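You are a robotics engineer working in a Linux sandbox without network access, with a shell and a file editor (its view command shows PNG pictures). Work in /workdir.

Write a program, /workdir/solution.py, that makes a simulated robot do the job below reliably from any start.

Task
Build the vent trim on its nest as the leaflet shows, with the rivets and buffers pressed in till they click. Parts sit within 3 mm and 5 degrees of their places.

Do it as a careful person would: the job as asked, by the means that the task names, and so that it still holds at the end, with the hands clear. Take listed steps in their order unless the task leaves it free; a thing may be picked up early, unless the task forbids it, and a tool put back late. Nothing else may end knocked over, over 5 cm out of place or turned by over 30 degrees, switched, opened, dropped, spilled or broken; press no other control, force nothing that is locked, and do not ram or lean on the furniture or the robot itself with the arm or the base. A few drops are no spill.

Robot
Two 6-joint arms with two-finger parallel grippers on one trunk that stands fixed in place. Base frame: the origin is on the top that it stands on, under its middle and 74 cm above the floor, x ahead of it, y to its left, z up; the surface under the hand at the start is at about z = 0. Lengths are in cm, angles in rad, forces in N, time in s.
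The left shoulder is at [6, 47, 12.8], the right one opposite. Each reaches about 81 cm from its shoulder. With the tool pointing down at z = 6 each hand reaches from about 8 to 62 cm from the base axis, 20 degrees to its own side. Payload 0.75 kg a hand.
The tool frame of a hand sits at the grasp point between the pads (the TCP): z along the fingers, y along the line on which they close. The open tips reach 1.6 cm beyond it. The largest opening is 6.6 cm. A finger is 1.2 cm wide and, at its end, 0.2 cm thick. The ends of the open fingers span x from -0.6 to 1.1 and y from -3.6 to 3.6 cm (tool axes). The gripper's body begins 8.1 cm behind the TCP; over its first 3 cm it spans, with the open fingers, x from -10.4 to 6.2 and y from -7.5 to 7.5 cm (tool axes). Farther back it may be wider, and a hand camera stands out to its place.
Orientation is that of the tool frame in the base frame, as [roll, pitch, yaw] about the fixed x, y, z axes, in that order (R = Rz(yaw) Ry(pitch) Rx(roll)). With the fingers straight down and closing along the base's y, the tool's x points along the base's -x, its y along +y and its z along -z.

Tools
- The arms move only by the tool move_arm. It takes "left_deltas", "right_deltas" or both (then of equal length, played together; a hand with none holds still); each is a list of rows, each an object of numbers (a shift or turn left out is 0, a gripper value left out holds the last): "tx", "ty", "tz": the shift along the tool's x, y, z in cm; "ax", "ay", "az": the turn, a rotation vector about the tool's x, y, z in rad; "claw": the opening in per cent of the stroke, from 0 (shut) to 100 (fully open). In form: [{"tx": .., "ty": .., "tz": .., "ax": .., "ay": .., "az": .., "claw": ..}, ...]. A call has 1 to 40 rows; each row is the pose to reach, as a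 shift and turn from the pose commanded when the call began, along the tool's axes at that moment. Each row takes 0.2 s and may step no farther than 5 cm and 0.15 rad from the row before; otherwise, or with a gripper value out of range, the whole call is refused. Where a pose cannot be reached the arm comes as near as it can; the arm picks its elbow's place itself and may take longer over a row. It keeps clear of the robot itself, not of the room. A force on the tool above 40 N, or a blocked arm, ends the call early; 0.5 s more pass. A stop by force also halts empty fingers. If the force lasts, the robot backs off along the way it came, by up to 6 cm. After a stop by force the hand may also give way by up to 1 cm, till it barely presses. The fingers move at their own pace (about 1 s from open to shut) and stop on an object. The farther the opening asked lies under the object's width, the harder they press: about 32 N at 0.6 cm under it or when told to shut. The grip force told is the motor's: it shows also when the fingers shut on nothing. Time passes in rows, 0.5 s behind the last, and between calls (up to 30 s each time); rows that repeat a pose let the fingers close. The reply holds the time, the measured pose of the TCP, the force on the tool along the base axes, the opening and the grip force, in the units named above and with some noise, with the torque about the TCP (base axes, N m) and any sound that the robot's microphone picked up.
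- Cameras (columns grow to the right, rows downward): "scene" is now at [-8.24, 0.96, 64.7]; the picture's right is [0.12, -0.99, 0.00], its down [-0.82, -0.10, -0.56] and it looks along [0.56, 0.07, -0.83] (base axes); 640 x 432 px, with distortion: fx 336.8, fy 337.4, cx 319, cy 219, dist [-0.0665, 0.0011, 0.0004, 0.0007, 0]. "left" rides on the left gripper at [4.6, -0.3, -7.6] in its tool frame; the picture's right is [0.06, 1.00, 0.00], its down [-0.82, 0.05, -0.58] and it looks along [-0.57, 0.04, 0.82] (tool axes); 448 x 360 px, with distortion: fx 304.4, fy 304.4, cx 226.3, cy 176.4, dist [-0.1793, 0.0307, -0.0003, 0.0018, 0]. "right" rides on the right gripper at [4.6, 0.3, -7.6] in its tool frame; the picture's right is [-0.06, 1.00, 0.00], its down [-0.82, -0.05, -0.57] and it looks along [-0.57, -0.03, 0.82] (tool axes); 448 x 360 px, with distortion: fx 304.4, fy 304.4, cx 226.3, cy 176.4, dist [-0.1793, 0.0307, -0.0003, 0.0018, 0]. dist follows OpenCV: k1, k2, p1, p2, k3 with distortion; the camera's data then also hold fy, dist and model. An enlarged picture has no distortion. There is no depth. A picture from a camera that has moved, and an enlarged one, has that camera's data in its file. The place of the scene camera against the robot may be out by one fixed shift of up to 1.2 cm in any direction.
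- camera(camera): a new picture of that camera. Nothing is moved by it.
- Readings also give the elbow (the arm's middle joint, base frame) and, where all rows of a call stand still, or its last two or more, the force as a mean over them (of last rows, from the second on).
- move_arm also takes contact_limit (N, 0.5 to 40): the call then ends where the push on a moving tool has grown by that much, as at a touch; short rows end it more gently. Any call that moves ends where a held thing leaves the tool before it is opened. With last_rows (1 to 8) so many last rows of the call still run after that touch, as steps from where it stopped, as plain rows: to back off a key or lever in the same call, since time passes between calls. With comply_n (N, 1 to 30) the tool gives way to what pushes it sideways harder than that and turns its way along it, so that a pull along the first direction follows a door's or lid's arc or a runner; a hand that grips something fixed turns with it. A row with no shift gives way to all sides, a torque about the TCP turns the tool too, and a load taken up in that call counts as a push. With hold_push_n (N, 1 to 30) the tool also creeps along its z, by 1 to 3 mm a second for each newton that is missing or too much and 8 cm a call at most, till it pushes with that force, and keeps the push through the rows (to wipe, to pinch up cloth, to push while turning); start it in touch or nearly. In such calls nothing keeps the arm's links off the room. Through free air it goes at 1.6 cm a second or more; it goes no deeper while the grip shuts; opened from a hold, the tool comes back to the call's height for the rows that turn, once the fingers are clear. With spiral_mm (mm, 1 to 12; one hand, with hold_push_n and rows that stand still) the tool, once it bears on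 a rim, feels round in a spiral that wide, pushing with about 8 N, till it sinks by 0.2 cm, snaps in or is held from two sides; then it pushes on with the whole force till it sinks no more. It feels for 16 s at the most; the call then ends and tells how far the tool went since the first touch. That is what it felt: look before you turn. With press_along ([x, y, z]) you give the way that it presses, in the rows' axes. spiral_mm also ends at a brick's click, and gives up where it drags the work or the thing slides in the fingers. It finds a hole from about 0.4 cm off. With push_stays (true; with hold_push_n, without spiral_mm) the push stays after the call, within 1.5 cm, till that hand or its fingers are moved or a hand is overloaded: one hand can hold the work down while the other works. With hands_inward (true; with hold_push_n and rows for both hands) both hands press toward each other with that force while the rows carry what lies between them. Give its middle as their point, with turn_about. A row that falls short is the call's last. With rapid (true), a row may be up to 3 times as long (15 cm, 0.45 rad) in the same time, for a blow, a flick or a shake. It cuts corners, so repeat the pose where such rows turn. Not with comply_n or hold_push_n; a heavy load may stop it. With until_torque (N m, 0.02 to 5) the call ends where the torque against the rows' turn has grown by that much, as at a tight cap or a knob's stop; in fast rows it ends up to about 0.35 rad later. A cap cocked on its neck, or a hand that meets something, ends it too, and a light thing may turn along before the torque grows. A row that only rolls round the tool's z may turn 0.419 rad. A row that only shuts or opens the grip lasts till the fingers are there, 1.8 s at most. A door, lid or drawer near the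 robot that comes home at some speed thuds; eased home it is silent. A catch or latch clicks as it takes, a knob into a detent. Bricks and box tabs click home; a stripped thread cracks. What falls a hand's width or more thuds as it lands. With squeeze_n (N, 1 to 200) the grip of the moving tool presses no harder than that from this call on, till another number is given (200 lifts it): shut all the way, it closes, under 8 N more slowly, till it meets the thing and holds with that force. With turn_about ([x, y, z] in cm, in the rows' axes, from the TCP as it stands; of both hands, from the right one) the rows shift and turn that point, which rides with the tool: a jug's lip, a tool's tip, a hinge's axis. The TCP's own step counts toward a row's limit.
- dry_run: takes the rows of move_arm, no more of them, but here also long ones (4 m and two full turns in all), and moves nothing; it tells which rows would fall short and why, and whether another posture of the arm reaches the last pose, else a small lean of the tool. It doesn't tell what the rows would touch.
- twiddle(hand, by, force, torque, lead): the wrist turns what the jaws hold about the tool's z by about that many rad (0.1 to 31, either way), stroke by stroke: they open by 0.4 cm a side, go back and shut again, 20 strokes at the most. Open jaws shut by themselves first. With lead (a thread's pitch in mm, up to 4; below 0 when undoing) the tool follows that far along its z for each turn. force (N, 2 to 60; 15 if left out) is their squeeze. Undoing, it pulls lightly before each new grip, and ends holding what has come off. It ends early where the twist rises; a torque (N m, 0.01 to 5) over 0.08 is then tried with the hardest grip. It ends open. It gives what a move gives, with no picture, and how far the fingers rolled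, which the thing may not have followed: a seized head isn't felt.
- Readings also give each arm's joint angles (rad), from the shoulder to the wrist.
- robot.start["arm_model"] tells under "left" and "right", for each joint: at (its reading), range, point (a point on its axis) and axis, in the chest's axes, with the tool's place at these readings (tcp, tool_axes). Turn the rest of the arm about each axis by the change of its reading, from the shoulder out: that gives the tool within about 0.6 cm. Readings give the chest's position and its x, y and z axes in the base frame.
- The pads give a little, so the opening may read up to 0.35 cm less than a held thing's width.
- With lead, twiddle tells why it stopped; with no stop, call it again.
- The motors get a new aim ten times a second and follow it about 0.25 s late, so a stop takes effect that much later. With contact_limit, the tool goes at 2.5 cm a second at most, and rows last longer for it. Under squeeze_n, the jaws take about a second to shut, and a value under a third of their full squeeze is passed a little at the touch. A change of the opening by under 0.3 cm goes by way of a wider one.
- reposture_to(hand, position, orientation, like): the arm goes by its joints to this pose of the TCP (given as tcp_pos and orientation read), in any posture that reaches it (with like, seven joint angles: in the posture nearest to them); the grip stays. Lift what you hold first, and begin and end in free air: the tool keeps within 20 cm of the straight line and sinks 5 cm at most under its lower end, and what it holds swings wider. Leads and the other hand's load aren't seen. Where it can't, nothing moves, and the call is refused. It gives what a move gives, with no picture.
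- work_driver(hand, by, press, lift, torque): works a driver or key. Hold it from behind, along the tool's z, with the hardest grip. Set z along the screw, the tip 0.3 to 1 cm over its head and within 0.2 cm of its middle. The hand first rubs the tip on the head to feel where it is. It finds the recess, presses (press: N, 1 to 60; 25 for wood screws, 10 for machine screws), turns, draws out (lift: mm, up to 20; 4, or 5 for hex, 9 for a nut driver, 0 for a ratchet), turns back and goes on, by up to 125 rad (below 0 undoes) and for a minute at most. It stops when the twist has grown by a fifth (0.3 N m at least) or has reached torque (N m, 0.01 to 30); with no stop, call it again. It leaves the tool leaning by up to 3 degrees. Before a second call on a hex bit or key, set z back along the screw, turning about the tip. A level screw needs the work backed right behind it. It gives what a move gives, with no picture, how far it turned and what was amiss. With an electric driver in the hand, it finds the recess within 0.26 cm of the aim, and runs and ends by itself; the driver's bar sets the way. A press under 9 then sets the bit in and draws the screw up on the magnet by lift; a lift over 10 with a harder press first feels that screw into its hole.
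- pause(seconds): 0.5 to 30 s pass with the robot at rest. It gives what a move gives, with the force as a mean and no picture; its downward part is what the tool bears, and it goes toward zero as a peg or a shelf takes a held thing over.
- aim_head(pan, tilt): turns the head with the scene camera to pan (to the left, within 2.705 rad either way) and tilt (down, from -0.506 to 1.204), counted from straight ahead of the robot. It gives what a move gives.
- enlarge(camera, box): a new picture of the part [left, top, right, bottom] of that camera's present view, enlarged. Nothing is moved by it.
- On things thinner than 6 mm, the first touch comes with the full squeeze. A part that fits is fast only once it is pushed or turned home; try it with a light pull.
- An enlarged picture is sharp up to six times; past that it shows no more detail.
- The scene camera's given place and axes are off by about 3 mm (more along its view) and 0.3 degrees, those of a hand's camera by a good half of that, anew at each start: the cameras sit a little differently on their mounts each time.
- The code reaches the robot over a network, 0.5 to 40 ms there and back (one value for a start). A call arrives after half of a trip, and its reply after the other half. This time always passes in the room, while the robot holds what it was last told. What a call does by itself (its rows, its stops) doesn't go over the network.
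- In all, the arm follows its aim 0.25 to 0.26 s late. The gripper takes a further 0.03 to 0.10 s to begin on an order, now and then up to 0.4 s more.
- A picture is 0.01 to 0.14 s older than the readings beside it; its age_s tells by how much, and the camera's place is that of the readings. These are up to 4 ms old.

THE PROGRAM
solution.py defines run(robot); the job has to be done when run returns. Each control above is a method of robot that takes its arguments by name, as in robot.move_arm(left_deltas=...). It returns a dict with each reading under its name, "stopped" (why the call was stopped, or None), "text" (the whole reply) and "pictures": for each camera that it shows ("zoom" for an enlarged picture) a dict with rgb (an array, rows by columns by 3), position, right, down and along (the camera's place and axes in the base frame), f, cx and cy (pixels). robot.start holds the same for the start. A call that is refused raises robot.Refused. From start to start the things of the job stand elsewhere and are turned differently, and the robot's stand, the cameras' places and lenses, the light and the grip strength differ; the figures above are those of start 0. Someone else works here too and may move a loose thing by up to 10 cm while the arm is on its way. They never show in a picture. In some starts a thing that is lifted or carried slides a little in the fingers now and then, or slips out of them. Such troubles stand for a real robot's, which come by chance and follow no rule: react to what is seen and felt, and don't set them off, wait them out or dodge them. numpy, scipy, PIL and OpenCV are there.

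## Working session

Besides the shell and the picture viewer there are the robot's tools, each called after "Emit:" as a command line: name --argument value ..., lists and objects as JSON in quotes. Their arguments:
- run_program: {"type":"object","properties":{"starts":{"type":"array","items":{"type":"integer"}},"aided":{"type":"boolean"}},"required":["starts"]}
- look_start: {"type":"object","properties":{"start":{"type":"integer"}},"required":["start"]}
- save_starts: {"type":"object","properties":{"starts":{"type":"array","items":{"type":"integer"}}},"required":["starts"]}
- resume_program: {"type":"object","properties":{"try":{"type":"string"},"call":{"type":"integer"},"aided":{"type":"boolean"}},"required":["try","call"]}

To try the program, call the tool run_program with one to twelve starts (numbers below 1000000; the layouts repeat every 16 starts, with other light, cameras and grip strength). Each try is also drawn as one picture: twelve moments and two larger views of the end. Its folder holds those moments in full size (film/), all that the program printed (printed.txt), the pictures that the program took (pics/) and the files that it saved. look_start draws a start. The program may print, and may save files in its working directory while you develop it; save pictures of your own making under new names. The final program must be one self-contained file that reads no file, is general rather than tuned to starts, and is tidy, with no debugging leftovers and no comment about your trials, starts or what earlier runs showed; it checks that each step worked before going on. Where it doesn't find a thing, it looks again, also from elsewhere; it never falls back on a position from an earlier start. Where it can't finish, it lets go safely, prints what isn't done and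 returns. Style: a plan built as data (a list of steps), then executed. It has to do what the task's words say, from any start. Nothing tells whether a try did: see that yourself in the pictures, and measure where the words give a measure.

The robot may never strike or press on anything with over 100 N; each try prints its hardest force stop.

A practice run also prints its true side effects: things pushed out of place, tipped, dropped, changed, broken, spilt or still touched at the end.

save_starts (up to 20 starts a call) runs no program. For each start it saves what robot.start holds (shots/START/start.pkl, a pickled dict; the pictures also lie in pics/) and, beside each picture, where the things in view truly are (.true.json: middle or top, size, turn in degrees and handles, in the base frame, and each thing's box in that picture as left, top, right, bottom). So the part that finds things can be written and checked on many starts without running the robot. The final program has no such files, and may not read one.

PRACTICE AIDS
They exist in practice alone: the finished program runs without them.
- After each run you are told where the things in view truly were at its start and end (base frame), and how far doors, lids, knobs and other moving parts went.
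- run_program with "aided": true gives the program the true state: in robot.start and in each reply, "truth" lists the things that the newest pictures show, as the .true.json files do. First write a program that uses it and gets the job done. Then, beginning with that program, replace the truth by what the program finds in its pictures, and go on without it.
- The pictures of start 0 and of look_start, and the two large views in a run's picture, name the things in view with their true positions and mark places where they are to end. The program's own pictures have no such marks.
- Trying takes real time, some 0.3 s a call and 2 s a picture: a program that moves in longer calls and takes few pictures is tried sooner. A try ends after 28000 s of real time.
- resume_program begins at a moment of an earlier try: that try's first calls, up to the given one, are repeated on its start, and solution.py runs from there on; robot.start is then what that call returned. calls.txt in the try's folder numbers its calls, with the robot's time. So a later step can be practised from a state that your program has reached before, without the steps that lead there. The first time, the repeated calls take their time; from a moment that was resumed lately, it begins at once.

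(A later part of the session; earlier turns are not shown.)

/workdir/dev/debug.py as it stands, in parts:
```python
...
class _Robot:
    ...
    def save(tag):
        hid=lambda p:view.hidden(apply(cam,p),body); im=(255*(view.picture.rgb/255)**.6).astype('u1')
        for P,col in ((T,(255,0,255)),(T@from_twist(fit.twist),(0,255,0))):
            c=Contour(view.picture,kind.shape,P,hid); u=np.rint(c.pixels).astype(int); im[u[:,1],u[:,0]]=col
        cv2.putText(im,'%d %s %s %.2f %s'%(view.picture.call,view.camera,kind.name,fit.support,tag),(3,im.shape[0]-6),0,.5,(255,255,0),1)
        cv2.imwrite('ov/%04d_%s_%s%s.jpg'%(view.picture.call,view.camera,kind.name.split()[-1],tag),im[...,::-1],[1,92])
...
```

```bash
cd /workdir; awk '$2>235 && $2<470' runs/044_start7022/calls.txt | awk '{printf "%s:%s:%s  ", $1,$2,substr($4,1,3)} END{print ""}'; ls runs/044_start7022/pics | grep png | sed -n 55,190p | tr '\n' ' '; cat dev/show.py | head -40
```

```text
143:235.1:mov  144:235.2:cam  145:235.3:cam  146:235.4:enl  147:235.6:enl  148:238.1:mov  149:238.1:cam  150:238.2:cam  151:238.3:enl  152:238.5:enl  153:245.9:mov  154:246.0:cam  155:246.1:cam  156:246.2:enl  157:246.3:enl  158:248.2:mov  159:249.1:mov  160:251.2:mov  161:251.3:cam  162:251.4:enl  163:251.6:enl  164:253.0:rep  165:259.6:mov  166:260.3:rep  167:261.4:mov  168:264.7:mov  169:264.8:enl  170:267.5:mov  171:268.4:rep  172:270.8:mov  173:270.8:enl  174:270.8:enl  175:283.9:rep  176:285.0:mov  177:289.6:mov  178:289.6:enl  179:291.8:mov  180:291.8:enl  181:294.0:mov  182:294.0:cam  183:295.3:mov  184:297.4:mov  185:297.5:cam  186:298.7:rep  187:301.9:mov  188:301.9:cam  189:302.1:cam  190:302.2:enl  191:305.2:mov  192:305.2:cam  193:305.4:cam  194:305.5:enl  195:305.6:enl  196:315.2:mov  197:315.2:cam  198:315.3:cam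  199:315.5:enl  200:317.4:mov  201:318.4:mov  202:320.6:mov  203:320.7:enl  204:320.8:enl  205:328.2:rep  206:332.0:mov  207:332.0:enl  208:334.3:mov  209:334.3:enl  210:336.3:mov  211:338.1:mov  212:339.8:mov  213:341.5:mov  214:341.5:enl  215:342.9:mov  216:344.9:mov  217:347.0:mov  218:352.6:rep  219:354.1:mov  220:354.2:enl  221:356.4:mov  222:356.4:enl  223:358.3:mov  224:360.1:mov  225:361.8:mov  226:363.6:mov  227:363.6:enl  228:364.8:mov  229:366.8:mov  230:369.0:mov  231:374.1:rep  232:375.7:mov  233:375.7:enl  234:377.8:mov  235:377.8:enl  236:379.9:mov  237:379.9:cam  238:381.2:mov  239:383.3:mov  240:383.4:cam  241:384.3:rep  242:388.6:mov  243:388.7:cam  244:391.6:mov  245:393.5:mov  246:396.4:mov  247:398.6:mov  248:398.6:enl  249:398.7:enl  250:398.7:enl  251:401.9:mov  252:402.8:rep  253:407.2:mov  254:407.2:enl  255:407.2:enl  256:422.0:rep  257:423.1:mov  258:425.6:mov  259:425.7:enl  260:427.8:mov  261:427.8:enl  262:429.9:mov  263:429.9:cam  264:430.9:mov  265:433.0:mov  266:433.1:cam  267:434.1:rep  268:440.8:mov  269:440.9:cam  270:443.5:mov  271:445.4:mov  272:448.3:mov  273:450.5:mov  274:450.5:enl  275:450.5:enl  276:450.6:enl  277:453.8:mov  278:454.7:rep  279:460.9:mov  280:460.9:enl  281:460.9:enl  
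106_zoom.png 108_zoom.png 109_zoom.png 110_zoom.png 111_zoom.png 113_zoom.png 114_zoom.png 115_zoom.png 119_zoom.png 120_zoom.png 124_zoom.png 125_zoom.png 128_zoom.png 129_zoom.png 133_zoom.png 134_zoom.png 137_zoom.png 138_zoom.png 142_zoom.png 143_zoom.png 146_zoom.png 147_zoom.png 151_zoom.png 152_zoom.png 159_left.png 161_left.png 163_left.png 167_left.png 170_left.png 171_left.png 172_zoom.png 173_zoom.png 175_left.png 176_left.png 177_zoom.png 178_zoom.png 181_left.png 182_left.png 183_zoom.png 184_zoom.png 188_left.png 189_zoom.png 190_zoom.png 197_zoom.png 201_zoom.png 202_zoom.png 207_zoom.png 209_zoom.png 211_right.png 214_right.png 218_right.png 219_right.png 220_zoom.png 222_right.png 223_right.png 224_zoom.png 225_zoom.png 227_right.png 228_right.png 229_zoom.png 234_zoom.png 235_zoom.png 238_zoom.png 240_zoom.png 246_zoom.png 253_zoom.png 255_zoom.png 260_zoom.png 267_zoom.png 269_zoom.png 271_right.png 274_right.png 277_right.png 283_zoom.png 284_zoom.png 285_zoom.png 289_zoom.png 290_zoom.png 295_zoom.png 297_zoom.png 299_right.png 302_right.png 305_right.png 311_zoom.png 312_zoom.png 313_zoom.png 317_zoom.png 318_zoom.png 323_zoom.png 325_zoom.png 330_right.png 333_right.png 336_right.png 342_zoom.png 343_zoom.png 344_zoom.png 347_zoom.png 349_zoom.png 354_right.png 357_right.png 360_right.png 361_right.png 362_zoom.png 365_right.png 366_right.png 367_zoom.png 369_right.png 370_right.png 371_zoom.png 375_zoom.png 376_zoom.png 380_zoom.png 383_zoom.png 388_right.png 391_right.png 395_right.png 396_right.png 397_zoom.png 399_right.png 400_right.png 401_zoom.png 404_right.png 405_right.png 406_zoom.png 410_zoom.png 411_zoom.png 414_zoom.png 416_zoom.png 419_right.png 422_right.png 426_right.png 427_right.png 428_zoom.png 430_right.png 431_right.png 432_zoom.png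 # show.py run cols scale calls...   (raw pictures; prefix o for overlays)
from lib import *
run,cols,sc=sys.argv[1],int(sys.argv[2]),float(sys.argv[3]); ims=[];L=[]
for c in sys.argv[4:]:
    if c[0]=='o':
        for f in sorted(glob.glob('/workdir/runs/%s/ov/%04d_*'%(run,int(c[1:])))): ims.append(f); L.append(c)
    else: ims.append(gam(rawpic(run,int(c)))); L.append(c)
mont(ims,cols,'/tmp/a.png',L,sc)
```

```bash
cd /workdir; sed -n 1828,1990p solution.py; cat > /tmp/m.py <<'E'
import sys,glob
from PIL import Image, ImageDraw
run,cols,w=sys.argv[1],int(sys.argv[2]),int(sys.argv[3])
fs=[glob.glob(f'/workdir/runs/{run}/pics/{int(n):03d}_*.png')[0] for n in sys.argv[4:]]
h=int(w*0.8); rows=(len(fs)+cols-1)//cols
M=Image.new('RGB',(cols*w,rows*h))
for i,f in enumerate(fs):
    im=Image.open(f).convert('RGB'); im.thumbnail((w,h)); im=im.point(lambda v:int(255*(v/255)**0.7))
    ImageDraw.Draw(im).text((3,3),f.split('/')[-1],fill=(255,255,0)); M.paste(im,(i%cols*w,i//cols*h))
M.save('/tmp/a.png')
E
python3 /tmp/m.py 044_start7022 4 330 234 235 238 240 246 253 255 260 267 269 271 274
```

```text
def nearest(pose, options):
    """The option that is turned least against a pose."""
    return options[np.trace(between(pose, options), axis1=1, axis2=2).argmax()]


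def misfit(body, seat):
    """How far the body is from its seat at the worst: sideways and in height."""
    points = body.shape.corners * ([0, 0, 1] if body.kind.round else 1)
    errors = apply(body.pose(), points) - apply(nearest(body.pose(), seat @ body.kind.symmetries), points)
    return length(errors[:, :2]).max(), np.abs(errors[:, Z]).max()


def astride(cell, move):
    """The fingertip pose for a grasp, set a little to one side where a fingertip has little room."""
    offsets = np.linspace(-0.3, 0.3, 7)
    tips = move.body.pose() @ move.grasp @ shift(y=offsets)
    ends = moved_balls(tips @ np.linalg.inv(TIP), finger_balls(round(move.width + SPARE, 1))[:8])
    return tips[(np.minimum(cell.clearance(move.arm, [move.body])(ends), 0.25) - 0.1 * np.abs(offsets)).argmax()]


def opening_for(cell, move):
    """How wide the fingers come down on a part: wider where nothing stands beside it."""
    gap, tips = cell.clearance(move.arm, [move.body]), (move.body.pose() @ move.grasp)[None]
    narrow, *wide = (gaps_at(move.arm, gap, tips, move.width + count * SPARE)[0] for count in (1, 2, 3))
    return move.width + SPARE * (2 if min(wide) > max(narrow - 0.05, 0.06) else 1)


def pick(cell, move):
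    arm, body, grasp = move.arm, move.body, move.grasp
    park(cell.other(arm))
    travel(arm, above(arm, body.pose() @ grasp), move.width + 2 * SPARE)
    confirm(cell, body, [arm.side], RESTING)
    arm.slide(above(arm, astride(cell, move), 1.8), opening=opening_for(cell, move))
    confirm(cell, body, [arm.side], RESTING)
    arm.settle(astride(cell, move))
    cell.track(body, [arm.side], RESTING)
    arm.grip(0.0)
    if not move.width - 0.4 < arm.width < move.width + 0.2:
        arm.grip(move.width + SPARE)
        raise Trouble(f"the fingers have not got the {body.kind.name}")
    body.hand_to(arm)
    offset = to_twist(between(TIP, body.anchor @ grasp)) * [1, 0, 1, 0, 1, 0]       # the pads square the part
    body.anchor = TIP @ from_twist(offset) @ np.linalg.inv(grasp)
    body.loosen(GRIPPED)
    arm.held, arm.held_width = body, arm.width
    arm.slide(above(arm, arm.tip()))
    cell.track(body, [arm.side], SLIPPED)


def choose_pose(cell, arm, poses):
    """The handiest of some poses for the held part, and the fingertip pose that goes with it."""
    tips = poses @ between(arm.held.pose(), arm.tip())
    way = length(tips[:, :3, 3] - arm.tip()[:3, 3])
    costs = access_costs(arm, cell.clearance(arm), arm.width, shift(z=0.15) @ tips, way / 50)
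    if abs(arm.width - arm.held_width) > 0.25 or not np.isfinite(costs).any():
        raise Trouble(f"the {arm.held.kind.name} sits badly in the fingers")
    return poses[costs.argmin()], tips[costs.argmin()]


def carry(cell, arm, poses):
    """Takes the held part to above the handiest of some poses, and returns that one."""
    pose, tip = choose_pose(cell, arm, poses)
    travel(arm, above(arm, tip))
    return pose


def tip_for(cell, arm, pose):
    """The fingertip pose that gives the held part this pose."""
    return choose_pose(cell, arm, pose[None])[1]


def roll_off(arm):
    """Draws a tipped part's edge back over the bench and lets go on the way, so that the part rolls after the hand."""
    back = -unit(arm.tip()[:3, Z] * [1, 1, 0])
    way = shift(*np.outer(np.linspace(-2.8, 2.1, 8), back).T) @ arm.tip()
    arm.slide(shift(z=0.3) @ way[0])
    arm.follow(shift(z=-ALOFT - 0.1) @ way[[0, 0, *range(8)]], 2.0, arm.width + SPARE, at_row=7)


def release(cell, arm, parent, local_pose, sigma):
    """Lets the held part go, draws back, and checks that it has come to rest as expected."""
    body, arm.held = arm.held, None
    body.set(body.kind, local_pose, parent)
    body.loosen(sigma)
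    if abs(arm.tip()[Z, Y]) > 0.65:
        roll_off(arm)
    else:
        arm.grip(arm.width + SPARE + 0.1)
    arm.slide(above(arm, arm.tip()))
    confirm(cell, body, all_cameras(arm), ASKEW, None if parent is TABLE else parent)


def put_down(cell, arm, spots):
    """Lays the held part on the bench, in the handiest of some poses."""
    body, kind = arm.held, arm.held.kind
    spot = carry(cell, arm, spots)
    cell.track(body, [arm.side], SLIPPED)
    arm.slide(tip_for(cell, arm, shift(z=0.05) @ spot), 0.6)
    rests = (turn(Z, np.radians(np.arange(360)))[:, None] @ kind.rests).reshape(-1, 4, 4)
    rest = nearest(squared(kind, body.pose()), rests)
    release(cell, arm, TABLE, shift(*(body.pose() - rest)[:2, 3]) @ rest, RESTING)


def lay_aside(cell, arm):
    """Lays the held part on a free spot nearby: a stud with the hand upright, any other the way up that it is."""
    body, arm.held_width = arm.held, arm.width
    tip = turn(Y, np.pi) if body.kind.round else arm.tip()
    pose = tip @ between(arm.tip(), body.pose())
    points = apply(pose, body.shape.cloud)
    rest = shift(*-points.mean(0)[:2], -min(points[:, Z].min(), tip[Z, 3] - 0.5)) @ pose
    put_down(cell, arm, free_spots(body.shape, rest, cell.clearance(arm)))


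def take_aim(cell, arm, base):
    """Measures where the held part is against the work, from all sides."""
    view = cell.look(arm.side)
    for mark in cell.fitted:
        if mark.kind in (NEST, CARRIER, RIM, BAR) and base in (mark, mark.parent):
            cell.observe(view, mark)
    if (cell.track(arm.held, all_cameras(arm), SLIPPED, base) or 0) < SEEN:
        raise Trouble(f"the {arm.held.kind.name} is not to be seen in the fingers")


def circling(kind, attempt, inward):
    """The way into a seat with pins or a hole: down in small circles, till their chamfers take over.

    A hand that is held up drifts away from its shoulder, so the way bends inward where the part may land.
    """
    heights = np.r_[np.linspace(kind.depth + 0.4, kind.depth - 0.35, 19), np.arange(kind.depth - 0.45, 0, -0.15), 0, 0]
    rows = np.arange(len(heights))
    circle = min(0.12 + 0.04 * attempt, 0.2) * np.interp(rows, [6, 16, 20], [0, 1, 0]) * np.exp(1.1j * rows)
    circle += np.interp(kind.depth - heights, [0, 0.45, 0.6], [0, 0.18 if kind.round else 0.3, 0]) * np.exp(1j * inward)
    return shift(circle.real, circle.imag, heights)


def cornering(kind, side, end):
    """The way into a vane's pockets: one corner dips in, and is led along to the end wall and the side wall."""
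    marks = np.array([  # row, the corner's x, y and z, roll, pitch, yaw
        (0, -0.35, -0.4, 1.1, 0.25, 0.07, 0), (6, -0.35, -0.4, 0.13, 0.25, 0.07, 0),
        (11, -0.35, 0.3, 0.13, 0.25, 0.07, 0), (16, -0.35, 0.3, 0.13, 0.25, -0.005, 0),
        (23, 0.35, 0.1, -0.07, 0.25, 0, 0), (29, 0.3, 0.05, -0.07, 0, 0, 0),
        (32, 0.25, 0.05, -0.1, 0, 0, 0.02), (35, 0.2, 0, -0.1, 0, 0, -0.02), (37, 0, 0, 0, 0, 0, 0)])
    x, y, z, roll, pitch, yaw = (np.interp(np.arange(38), marks[:, 0], column) for column in marks.T[1:])
    corner = kind.shape.high * [side, end, 0]
    return (turn(Z, yaw) @ shift(side * x, end * y, z) @ shift(*corner)
            @ turn(X, -end * pitch) @ turn(Y, side * roll) @ shift(*-corner))


def way_in(arm, seat, attempt):
    """The held part's poses on its way into a seat, in the seat's frame."""
    kind, hold = arm.held.kind, between(arm.held.pose(), arm.tip())
    shoulder = apply(np.linalg.inv(seat), SHOULDER[arm.side])[0]
    if kind not in (LONG_VANE, SHORT_VANE):
        return circling(kind, attempt, heading(shoulder))
    far_end = 1 if shoulder[Y] < 0 else -1
    ways = [cornering(kind, side, far_end * (-1) ** attempt) for side in (-1, 1)]
    return min(ways, key=lambda way: strain(arm, seat @ way @ hold).max())


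def seat_part(cell, arm, base, seat):
    body, kind = arm.held, arm.held.kind
```

View /tmp/a.png

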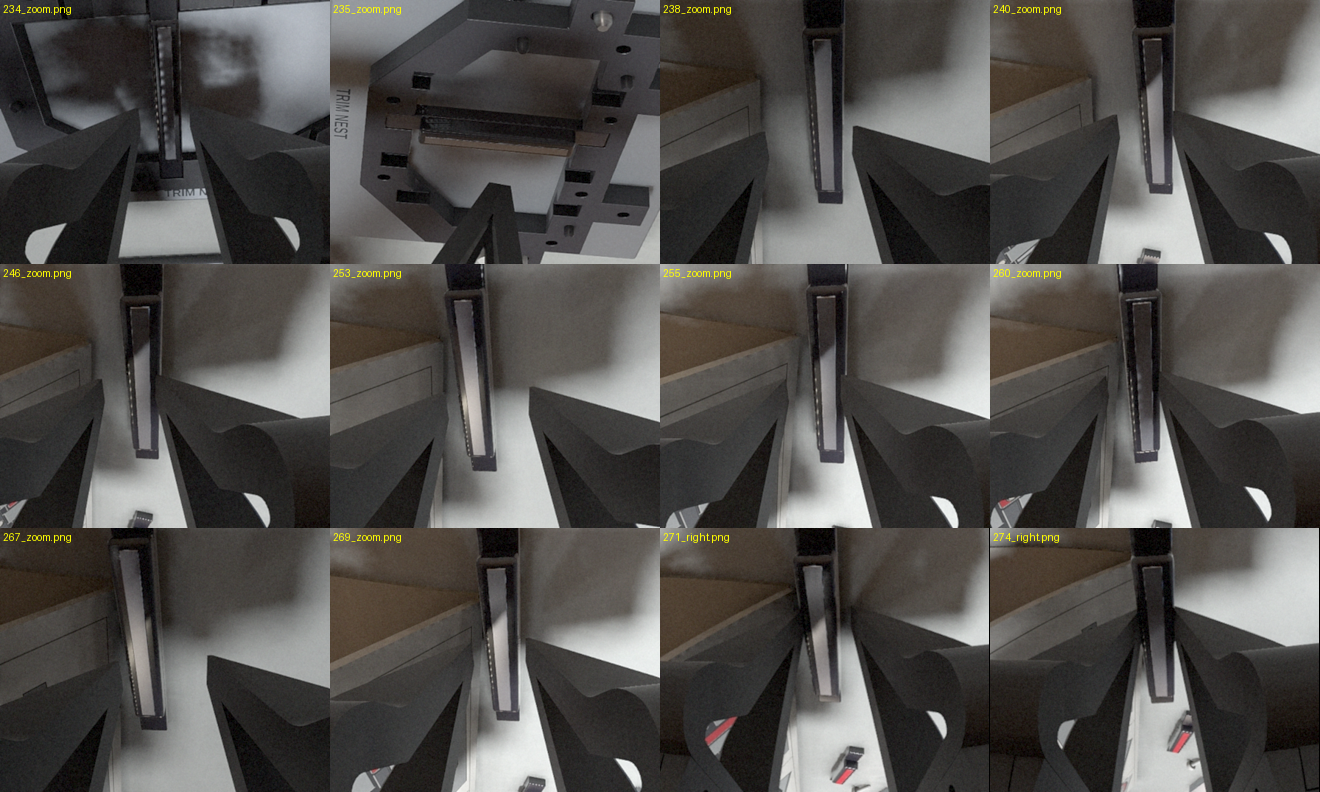

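```bash
cd /workdir; grep -n -i "leaflet\|stand\b" solution.py; python3 /tmp/m.py 044_start7022 3 440 202 246 260 269 271 274; cp /tmp/a.png /tmp/b.png; ls runs/044_start7022/film; python3 - <<'E'
from PIL import Image
import glob
fs=sorted(glob.glob('/workdir/runs/044_start7022/film/*'))
print(fs, Image.open(fs[0]).size)
M=Image.new('RGB',(1280,864))
for i,k in enumerate([4,5,6,11]):
    im=Image.open(fs[k]).convert('RGB'); w,h=im.size
    M.paste(im.crop((int(w*.35),0,int(w*.9),int(h*.55))).resize((640,432)),(i%2*640,i//2*432))
M.save('/tmp/c.png')
E
```

```text
370:def leaflet_shape():
371:    """The leaning board on its stand, with the frames printed on it."""
473:LEAFLET = Kind("leaflet", leaflet_shape())
482:FIXTURES, FRAMES = (NEST, LEAFLET, HOLDER), (CARRIER, RIM)
873:        """How the whole arm is shifted and tilted on its stand."""
1201:        things = [body for body in self.bodies if body.kind is not LEAFLET and body not in (arm.held, *ignore)]
1207:        boards = [body.shape.planes[0] @ np.linalg.inv(body.pose()) for body in self.known(LEAFLET)]
1406:                if kind is LEAFLET or plausible(cell, views, kind, body.pose()):
1409:            if not 0.4 < support < WELL_SEEN or kind is LEAFLET:
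1430:def find_leaflet(cell):
1431:    """The leaflet stands somewhere behind the nest and faces it."""
1435:        cell.spare.set(LEAFLET, nest @ shift(x, y) @ turn(Z, yaw))
1438:    adopt(cell, [view], [(LEAFLET, pose) for pose in poses], SEEN)
1642:    marks = [body for body in cell.bodies if body.kind is not LEAFLET and not body.kind.round]
1677:    find_leaflet(cell)
2067:    """The part that sits in a step's seat, if there is one; a stud may still stand proud."""
00_0s.png
01_19s.png
02_74s.png
03_120s.png
04_194s.png
05_284s.png
06_445s.png
07_625s.png
08_774s.png
09_915s.png
10_1138s.png
11_1317s.png
['/workdir/runs/044_start7022/film/00_0s.png', '/workdir/runs/044_start7022/film/01_19s.png', '/workdir/runs/044_start7022/film/02_74s.png', '/workdir/runs/044_start7022/film/03_120s.png', '/workdir/runs/044_start7022/film/04_194s.png', '/workdir/runs/044_start7022/film/05_284s.png', '/workdir/runs/044_start7022/film/06_445s.png', '/workdir/runs/044_start7022/film/07_625s.png', '/workdir/runs/044_start7022/film/08_774s.png', '/workdir/runs/044_start7022/film/09_915s.png', '/workdir/runs/044_start7022/film/10_1138s.png', '/workdir/runs/044_start7022/film/11_1317s.png'] (640, 400)
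```

View /tmp/b.png

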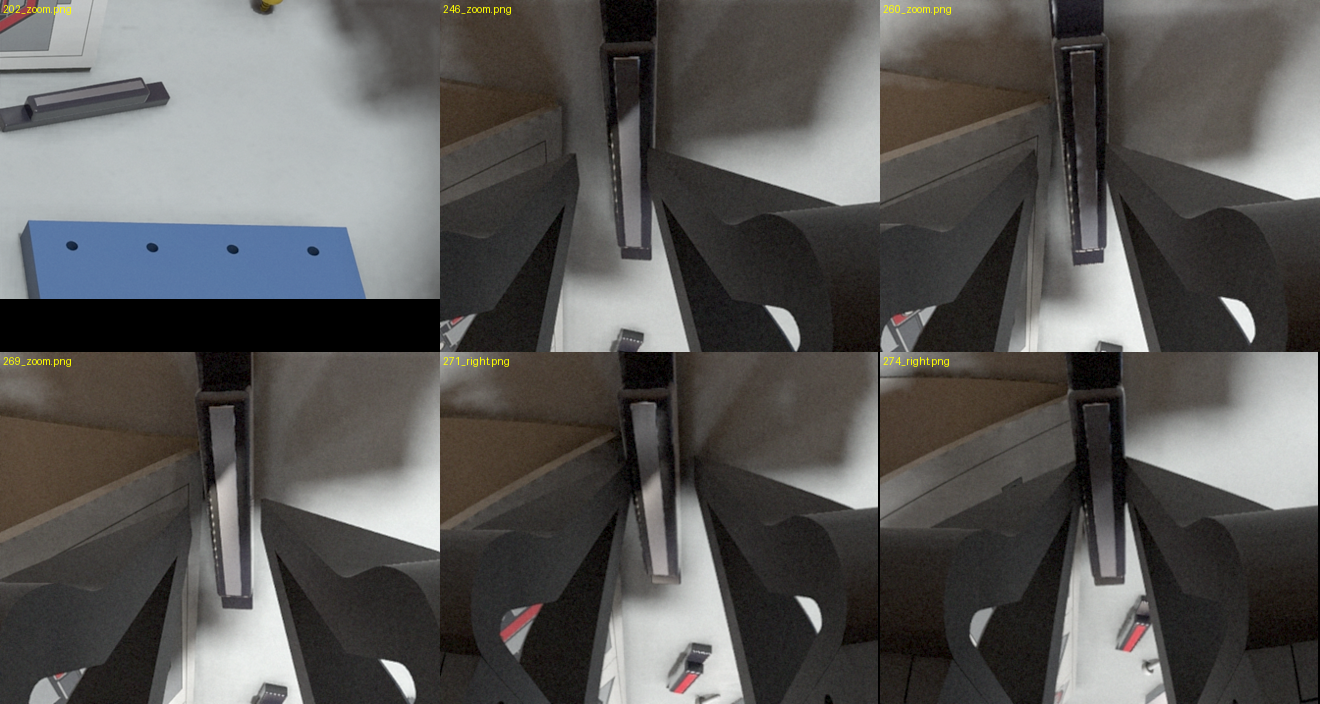

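View /tmp/c.png

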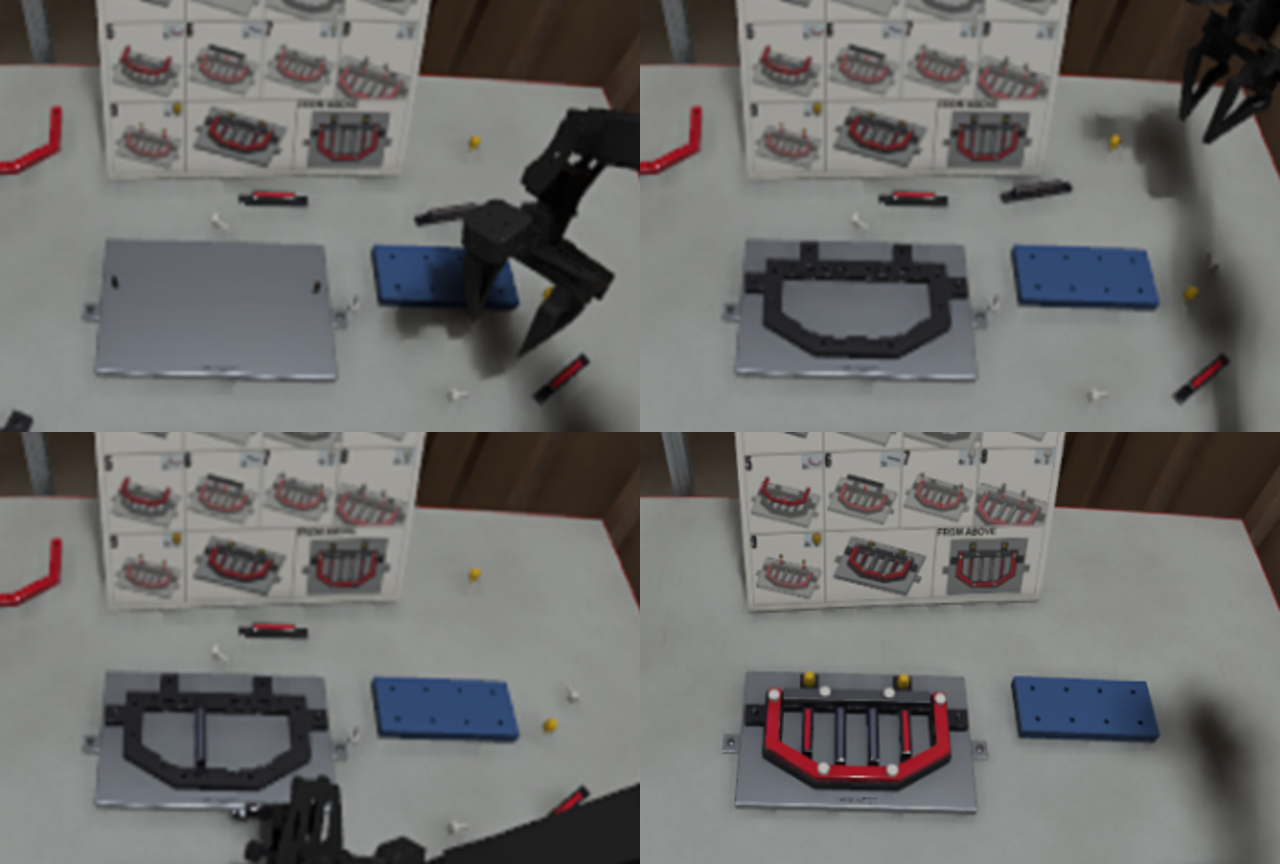

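```bash
cd /workdir; python3 - <<'E'
import glob, cv2, numpy as np
tiles=[]
for d in sorted(glob.glob('runs/04[34]_*')):
    fs=sorted(glob.glob(d+'/film/*'))
    a,b=[cv2.imread(f,0).astype(np.float32) for f in (fs[1],fs[-1])]
    hp=lambda x:(x-cv2.GaussianBlur(x,(0,0),4))/(cv2.GaussianBlur(x,(0,0),4)+10)
    A,B=hp(a),hp(b)
    im=np.clip(np.dstack([A,A,B])*300+150,0,255).astype(np.uint8)[:130,200:520].copy()
    cv2.putText(im,d[-4:],(2,125),0,0.5,(0,0,0),1)
    tiles.append(im)
M=np.vstack([np.hstack(tiles[i:i+4]) for i in range(0,16,4)])
cv2.imwrite('/tmp/a.png',M)
E
sed -n 366,392p solution.py; sed -n 1192,1232p solution.py; sed -n 1395,1440p solution.py
```

```text
def buffer_shape():
    return Turned([(-1.1, 0.15), (-0.88, 0.28), (0, 0.28), (0, 0.75), (0.9, 0.75), (1.2, 0.52)])


def leaflet_shape():
    """The leaning board on its stand, with the frames printed on it."""
    board = turn(X, np.radians(60))
    lines = [((-20, y, 0), (20, y, 0)) for y in (9.7, 18.5, 27.2)]
    lines += [((x, low, 0), (x, high, 0))
              for x, low, high in ((-10.1, 1, 27.2), (0, 9.7, 27.2), (5, 1, 9.7), (10.1, 9.7, 27.2))]
    return Blocks([(x, y, z) for x in (-21, 21) for y, z in ((0, 0), (15.1, 26.15), (16, 0))],
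                  lines=[(*apply(board, line), board[:3, Z]) for line in lines], softness=1.8)


# Cross-sections of a finger: z, its x range, and its y range counted from half the opening.
FINGER = np.array([(1.555, -0.2, 0.8, -0.01, 0.145), (-3.2, -1.97, 1.72, 0.48, 2.275),
                   (-4.7, -2.6, 2.6, 0.62, 2.7), (-6.3, -2.8, 2.7, 0.75, 2.7)])
TIP = shift(0.3, 0.0, 1.555)


@lru_cache(64)
def finger_shape(width, sections=4, grown=0.0):
    """Both fingers in the tool's frame."""
    rings = [[(x, width / 2 + y, z) for x, y in product((x0, x1), (y0, y1))]
             for z, x0, x1, y0, y1 in FINGER[:sections] + grown * np.array([1, -1, 1, -1, 1])]
    return Blocks(*[np.array(a + b) * [1, side, 1] for a, b in zip(rings, rings[1:]) for side in (-1, 1)])

                views.append(self.look(camera, points, 1.2 if beside is None else 2.0))
                if beside is not None:
                    self.observe(views[-1], beside)
        return self.examine(views, body, leeway) if views else None

    # Keeping clear

    def clearance(self, arm, ignore=()):
        """A function for the least gap between sets of balls and everything but the arm itself."""
        things = [body for body in self.bodies if body.kind is not LEAFLET and body not in (arm.held, *ignore)]
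        cloud = np.concatenate([apply(body.pose(), body.shape.cloud) for body in things])
        tree = cKDTree(cloud, balanced_tree=False)
        other = self.other(arm)
        others = STAND_BALLS if other in ignore else np.r_[STAND_BALLS, other.balls() + [0, 0, 0, 2.0]]
        bench = np.linalg.inv(self.known(NEST)[0].pose())
        boards = [body.shape.planes[0] @ np.linalg.inv(body.pose()) for body in self.known(LEAFLET)]

        def gap(balls):
            if len(balls) > 100:
                return np.concatenate([gap(some) for some in np.array_split(balls, 1 + len(balls) // 100)])
            centres, radii = balls[..., :3].reshape(-1, 3), balls[..., 3].ravel()
            distance = np.minimum(centres[:, Z], BENCH[X] - apply(bench, centres)[:, X])
            distance = np.minimum(distance, (cdist(centres, others[:, :3]) - others[:, 3]).min(1))
            for planes in boards:
                distance = np.minimum(distance, (centres @ planes[:, :3].T + planes[:, 3]).max(1) - 0.3)
            low = centres[:, Z] - radii < cloud[:, Z].max() + 1.5
            distance[low] = np.minimum(distance[low], tree.query(centres[low], eps=0.1, distance_upper_bound=6)[0])
            return (distance - radii).reshape(balls.shape[:-1]).min(-1)

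        return gap


# ------------------------------------------------------------------ choosing poses and routes


def tip_pose(numbers):
    """A fingertip pose from x, y, z, yaw, sideways lean and lean (above zero with the camera up)."""
    x, y, z, yaw, sideways, lean = np.moveaxis(np.asarray(numbers, float), -1, 0)
    return shift(x, y, z) @ turn(Z, yaw) @ turn(X, sideways) @ turn(Y, np.pi + lean)


            and (not kind.tint or any(coloured(view, kind, pose) for view in views)))


def adopt(cell, views, guesses, least=FOUND):
    """Takes the best of some guesses (kind, pose) as a new body, if the views bear it out."""
    body, before, options = cell.spare, cell.remember(), []
    for kind, pose in guesses:
        for leeway, handicap in ((RESTING, 0.0), (ASKEW, 0.06)):
            body.set(kind, pose)
            support, seen, _ = cell.judge(views, body, leeway)
            if support - handicap / 2 > least and seen > 2 * length(kind.shape.corners).max():
                if kind is LEAFLET or plausible(cell, views, kind, body.pose()):
                    options.append(((support - handicap - 0.35) * np.sqrt(seen), kind, pose, leeway))
            cell.recall(before)
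            if not 0.4 < support < WELL_SEEN or kind is LEAFLET:
                break
    if not options:
        return None
    _, kind, pose, leeway = max(options, key=lambda option: option[0])
    body.set(kind, pose)
    cell.judge(views, body, leeway)
    cell.bodies.append(body)
    cell.spare = Body(cell.belief)
    return body


def find_large(cell, kind, level=0.0):
    """Searches the whole bench for a large thing, and looks closely at the likeliest places."""
    view = cell.look("scene")
    for _, pose in sweep(view.picture, view.pose(), kind, np.eye(4), np.array([34.0, 0, level]), (38, 66), 6):
        close = cell.look("scene", apply(pose, kind.shape.corners), 2.5)
        if adopt(cell, [close], guesses_in(close, [kind], pose[:3, 3], 2.5)):
            return


def find_leaflet(cell):
    """The leaflet stands somewhere behind the nest and faces it."""
    view, nest = cell.look("scene"), cell.known(NEST)[0].pose()
    poses = []
    for x, y, yaw in product((-5, 0, 5), (14, 18, 22), (-0.1, 0.1)):
        cell.spare.set(LEAFLET, nest @ shift(x, y) @ turn(Z, yaw))
        cell.spare.loosen([2.0, 1.5, 0.01, 0.01, 0.01, 2.5])
        poses.append(cell.spare.pose() @ from_twist(cell.fit(view, cell.spare)[0].twist))
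    adopt(cell, [view], [(LEAFLET, pose) for pose in poses], SEEN)
```

View /tmp/a.png

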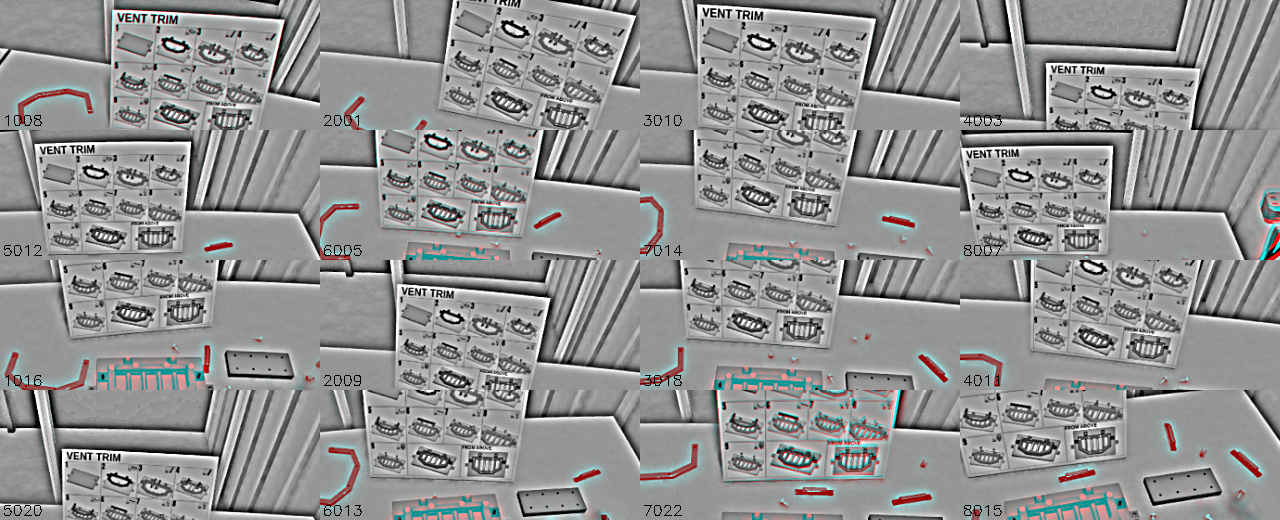

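```bash
cd /workdir; sed -n 392,440p solution.py; sed -n 1232,1345p solution.py; sed -n 1625,1700p solution.py
```

```text
@lru_cache(64)
def finger_balls(width):
    """Rows of (x, y, z, radius) that fill both fingers."""
    balls = []
    for z in (1.48, 1.25, 0.95, 0.55, 0.0, -0.7, -1.6, -2.8, -4.2, -5.6, -7.0):
        x0, x1, y0, y1 = (np.interp(-z, -FINGER[:, 0], column) for column in FINGER.T[1:])
        radius = (y1 - y0) / 2
        balls += [(x, side * (width + y0 + y1) / 2, z, 1.15 * radius)
                  for x in np.linspace(x0 + radius, x1 - radius, 4 if z > 0.5 else 3) for side in (-1, 1)]
    return np.array(balls)


HAND_BALLS = np.array([(x, y, -9.6, 2.0) for x in (-1.9, 1.4) for y in (-6.1, -3, 0, 3, 6.1)]
                      + [(5.2, 0, -8.0, 1.7), (4.5, 0, -11.0, 2.2), (-5.5, 0, -11.0, 2.9)]
                      + [(-8.8, y, z, 2.4) for y in (-1, 1) for z in (-10.2, -12.5)]
                      + [(0, 0, z, 4.5) for z in (-13.5, -17.0, -20.0)])


def resting(shape, tilt):
    """The pose of a shape that is tipped about its y and lies on the level z = 0, about the origin."""
    points = apply(turn(Y, tilt), shape.edges[:, 0])
    return shift(-(points[:, X].min() + points[:, X].max()) / 2, 0, -points[:, Z].min()) @ turn(Y, tilt)


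# Poses of the fingertips in the part's frame, and the pose in which the part is then laid on the bench.
Grip = namedtuple("Grip", "width poses laid")


class Kind:
    """A sort of thing. It is seated with its first grip; depth is how far it then goes in."""
    round = False

    def __init__(self, name, shape, count=1, symmetry=1, holds=(), width=0.0, depth=0.0, tint=None):
        self.name, self.shape, self.count, self.depth, self.tint = name, shape, count, depth, tint
        self.symmetries = turn(Z, np.arange(symmetry) * 2 * np.pi / symmetry)
        self.rests = self.usual = self.tipped(0)    # how it can lie on the bench, and how it is mostly found
        self.unusual = []                           # how else it may lie after a fall
        poses = [shift(x, y, z + 0.5 * abs(np.sin(lean))) @ turn(Z, yaw + flip) @ turn(Y, np.pi + lean)
                 for x, y, z, yaw in holds for flip in (0, np.pi) for lean in np.radians(np.arange(-45, 36, 5))]
        self.grips = [Grip(width, np.array(poses), self.rests[0])]

    def tipped(self, *degrees):
        return [resting(self.shape, tilt) for tilt in np.radians(degrees)]


class Rod(Kind):
    """A vane or the bar. From its side or back it is laid down on an edge, so that it rolls a quarter turn."""

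def tip_numbers(pose):
    angles = (np.arctan2(-pose[..., X, Y], pose[..., Y, Y]), np.arcsin(pose[..., Z, Y].clip(-1, 1)), lean_of(pose))
    return np.concatenate([pose[..., :3, 3], np.stack(angles, -1)], -1)


def lean_of(pose):
    return np.arctan2(pose[..., Z, X], -pose[..., Z, Z])


def gaps_at(arm, gap, tips, opening, loaded=True):
    """The least gap around the arm, its hand and its load at each fingertip pose.

    The robot also keeps the hand, as it reads it, out of a ball about the arm's foot.
    """
    joints, hand = arm.joints_at(tips), np.r_[HAND_BALLS + [0, 0, 0, 0.3], finger_balls(round(opening, 1))]
    told = apply(tool_pose(arm.side, joints), hand[:, :3]) - SHOULDER[arm.side] + 7.2 * UP
    allowed = (length(told) - hand[:, 3] - np.where(np.arange(len(hand)) < len(HAND_BALLS), 8.2, 12.0)).min(-1)
    if arm.held and loaded:
        cloud = apply(arm.held.local_pose(), arm.held.shape.sparse_cloud)
        hand = np.r_[hand, np.c_[cloud, np.full(len(cloud), 0.3)]]
    balls = np.concatenate([arm.link_balls(joints), moved_balls(tips @ np.linalg.inv(TIP), hand)], -2)
    return np.minimum(gap(balls), allowed)


def strain(arm, tips):
    """How awkward fingertip poses are for the arm; infinite where it cannot take them."""
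    margin = joint_margin(arm.joints_at(tips))
    return np.where(margin > 0.06, 0.1 / np.maximum(margin, 0.06), np.inf)


def crowding(arm, gap, tips, opening, least):
    """How close fingertip poses bring the arm to things. Less than the least gap is a last resort."""
    gaps = gaps_at(arm, gap, tips, opening, loaded=False)
    return np.select([gaps > least, gaps > -0.12], [0.05 / (abs(gaps - least) + 0.05), 5 + 10 * (least - gaps)], np.inf)


def route(arm, goal, opening):
    """Fingertip poses, one to a row, that lead clear of everything to the goal, as low as may be."""
    gap, random = arm.cell.clearance(arm), arm.cell.random
    start, end = tip_numbers(arm.tip()), tip_numbers(goal)
    by_joints = tool_pose(arm.side, np.linspace(arm.joints, arm.joints_at(goal), 30))
    turned = np.unwrap(np.r_[start[3], tip_numbers(by_joints)[:, 3]])[-1]
    end[3] += 2 * np.pi * np.round((turned - end[3]) / (2 * np.pi))
    share = np.linspace(0, 1, 121)[:, None]
    ends = np.minimum(gaps_at(arm, gap, tip_pose([start, end]), opening) - 0.15, 1.2)
    least = np.interp(share[::3, 0], [0, 0.25, 0.75, 1], [ends[0], 1.2, 1.2, ends[1]])
    margin = min(0.03, joint_margin(arm.joints) - 0.01)
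    for attempt in range(1500):
        bends = np.zeros((2, 6))
        bends[:, Z] = 1.5 * attempt
        if attempt > 5:
            bends = random.normal(size=(2, 6)) * [14, 14, 12, 1.0, 0.25, 0.6] * min(0.3 + attempt / 200, 1.6)
            bends[:, Z] = np.abs(bends[:, Z]) + 2
        numbers = start + share * (end - start) + 4 * share * (1 - share) * (bends[0] + share * (bends[1] - bends[0]))
        tips = tip_pose(numbers)
        joints = arm.joints_at(tips)
        if joint_margin(joints).min() < margin or np.abs(np.diff(joints, axis=0)).max() > 0.2:
            continue
        if (gaps_at(arm, gap, tips[::3], opening) > least).all():
            steps = np.diff(numbers, axis=0)
            effort = np.r_[0, np.cumsum(np.max([length(steps[:, :3]) / 3.6, length(steps[:, 3:]) / 0.125,
                                                np.abs(np.diff(joints, axis=0)).max(1) / 0.2], 0))]
            shares = np.interp(ease(int(effort[-1]) + 1) * effort[-1], effort, share[:, 0])
            return tip_pose(np.transpose([np.interp(shares, share[:, 0], column) for column in numbers.T]))
    raise Trouble("there is no clear route")


def travel(arm, goal, opening=None):
    arm.synchronise()
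    if opening is not None and opening < arm.width - 1:
        arm.grip(opening)
    arm.follow(route(arm, goal, max(arm.width, opening or 0)), opening=opening)


def park(arm):
    """Takes the hand up beside the work, from where its camera still sees the nest."""
    nest = arm.cell.known(NEST)[0].pose()
    y = np.clip(SHOULDER[arm.side][Y], nest[Y, 3] - BENCH[X] + 18, None)
    goal = tip_pose([27, y, 24, heading(nest[:3, 3] - [27, y, 0]), 0, -0.25])
    if length(to_twist(between(arm.tip(), goal))) > 2:
        travel(arm, goal, None if arm.held else STROKE)


def park_both(cell):
    """An arm that finds its way barred tries again once the other has gone."""
    for arm in 2 * list(cell.arms.values()):
        with suppress(Trouble):
            park(arm)


def viewpoints(arm, point, distance):
    """Clear fingertip poses from which the hand's camera looks at a point."""
    turns = tip_pose([(0, 0, 0, yaw, sideways, lean) for yaw in np.arange(12) * np.pi / 6
                      for sideways in (-0.35, 0, 0.35) for lean in (-0.3, 0.1, 0.5)])
    aim = between(TIP, arm.camera_seat) @ [0, -0.2 * distance, distance, 1]
    tips = shift(*(point - (turns @ aim)[:, :3]).T) @ turns
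    tips = tips[strain(arm, tips) < 0.6]
    gap = arm.cell.clearance(arm, [arm.cell.other(arm)])
    return tips[gaps_at(arm, gap, tips, STROKE) > 3.3] if len(tips) else tips


def face(cell, point, distance):
    """Has a hand's camera look at a point, across the scene camera's view and without blocking that."""
    scene, options = cell.outlook("scene").pose()[:3, 3], []
    inwards = [(body.shape, np.linalg.inv(body.pose())) for body in cell.bodies
               if body.kind in FIXTURES or body in cell.fitted and not body.kind.round]
    for arm in cell.arms.values():
        for tip in viewpoints(arm, point, distance):
            tool, joints = tip @ np.linalg.inv(TIP), arm.joints_at(tip)
            eye, spot = (tool @ arm.camera_seat)[:3, 3], point + 1.5 * np.r_[np.eye(3), -np.eye(3)[:2]]
            balls = np.r_[arm.link_balls(joints), moved_balls(tool, np.r_[HAND_BALLS, finger_balls(STROKE)])]
            blocked = sum(shape.hides(apply(inward, spot), apply(inward, eye)[0]) for shape, inward in inwards)
            cost = (4 * blocked.mean() + 2 * behind(balls, spot, scene).mean() + 0.1 * length(joints - arm.joints)
    fit = fit_shape(view.picture, finger_shape(STROKE, sections=2), pose, spread, None)
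    if fit.support > SEEN:
        cell.belief.update(slope, spread, fit)


def study(cell, view, marks):
    """Fits the marks to a hand's picture, the clearest first; returns how well each was borne out."""
    cell.belief.fade(view.arm.flex, 0.0, FLEX)
    calibrate_fingers(cell, view)
    near = [body for body in marks if length(between(view.pose(), body.pose())[:3, 3]) < 45]
    sights = {body: len(cell.in_sight(view.camera, body)) / (3 if body.kind is NEST else 1) for body in near}
    near.sort(key=sights.get, reverse=True)
    return [cell.observe(view, body).support for body in near if sights[body] > 60]


def calibrate(cell, arm):
    """Looks at the large things from widely different postures, which shows the arm's errors."""
    marks = [body for body in cell.bodies if body.kind is not LEAFLET and not body.kind.round]
    spots = [apply(body.pose(), [x, 0, 0])[0] for body in marks if body.kind in FIXTURES + FRAMES
             for x in ((-11, 11) if body.kind is NEST else (0,))]
    tips = np.concatenate([viewpoints(arm, spot, 23) for spot in spots])
    joints, visited = arm.joints_at(tips) * [1.5, 1, 1, 1, 1, 0.4], [arm.joints * [1.5, 1, 1, 1, 1, 0.4]]
    chosen = []
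    for _ in range(7):
        chosen.append(cdist(joints, visited).min(1).argmax())
        visited.append(joints[chosen[-1]])
    pictures = []
    for tip in sorted(tips[chosen], key=lambda tip: arm.joints_at(tip)[5]):
        with suppress(Trouble):
            travel(arm, tip, STROKE)
            pictures.append(cell.look(arm.side).picture)
    joints, before, outcomes = arm.joints, cell.remember(), []
    for first in range(len(pictures)):              # a false match in the first picture would spoil the rest
        cell.recall(before)
        supports = [support for picture in pictures[first:] + pictures[:first]
                    for support in study(cell, cell.view(arm.side, picture), marks)]
        outcomes.append((np.mean(supports), cell.remember()))
        best = sorted(support for support, _ in outcomes)[-2:]
        if len(best) == 2 and best[0] > max(0.68, best[1] - 0.02):
            break
    cell.recall(max(outcomes, key=lambda outcome: outcome[0], default=(0, before))[1])
    cell.belief.fade(arm.flex, 0.0, FLEX)
    arm.joints = joints


def survey(cell):
    find_large(cell, NEST)
    if missing(cell, [NEST]):
        raise Trouble("the nest is not to be seen")
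    cell.fitted += cell.known(NEST)
    park_both(cell)
    cell.track(cell.known(NEST)[0], ["scene"])
    find_leaflet(cell)
    for kind in (HOLDER, *FRAMES):
        find_large(cell, kind)
    scan(cell, "scene", RODS)
    for arm in cell.arms.values():
        calibrate(cell, arm)
        park(arm)
    scan(cell, "scene", STUDS)


# ------------------------------------------------------------------ choosing grasps

HOVER = 3.5                                         # height from which a hand comes straight down
SPARE = 0.7                                         # how much wider than a part the fingers open

Move = namedtuple("Move", "cost body arm grasp width spot")         # without a spot, the part goes to its seat


def squared(kind, pose):
    """A round part's pose, rolled about its axis so that its y lies level."""
    if not kind.round:
        return pose
    return shift(*pose[:3, 3]) @ turn(Z, heading(pose[:3, Z])) @ turn(Y, tilt_of(pose))
```

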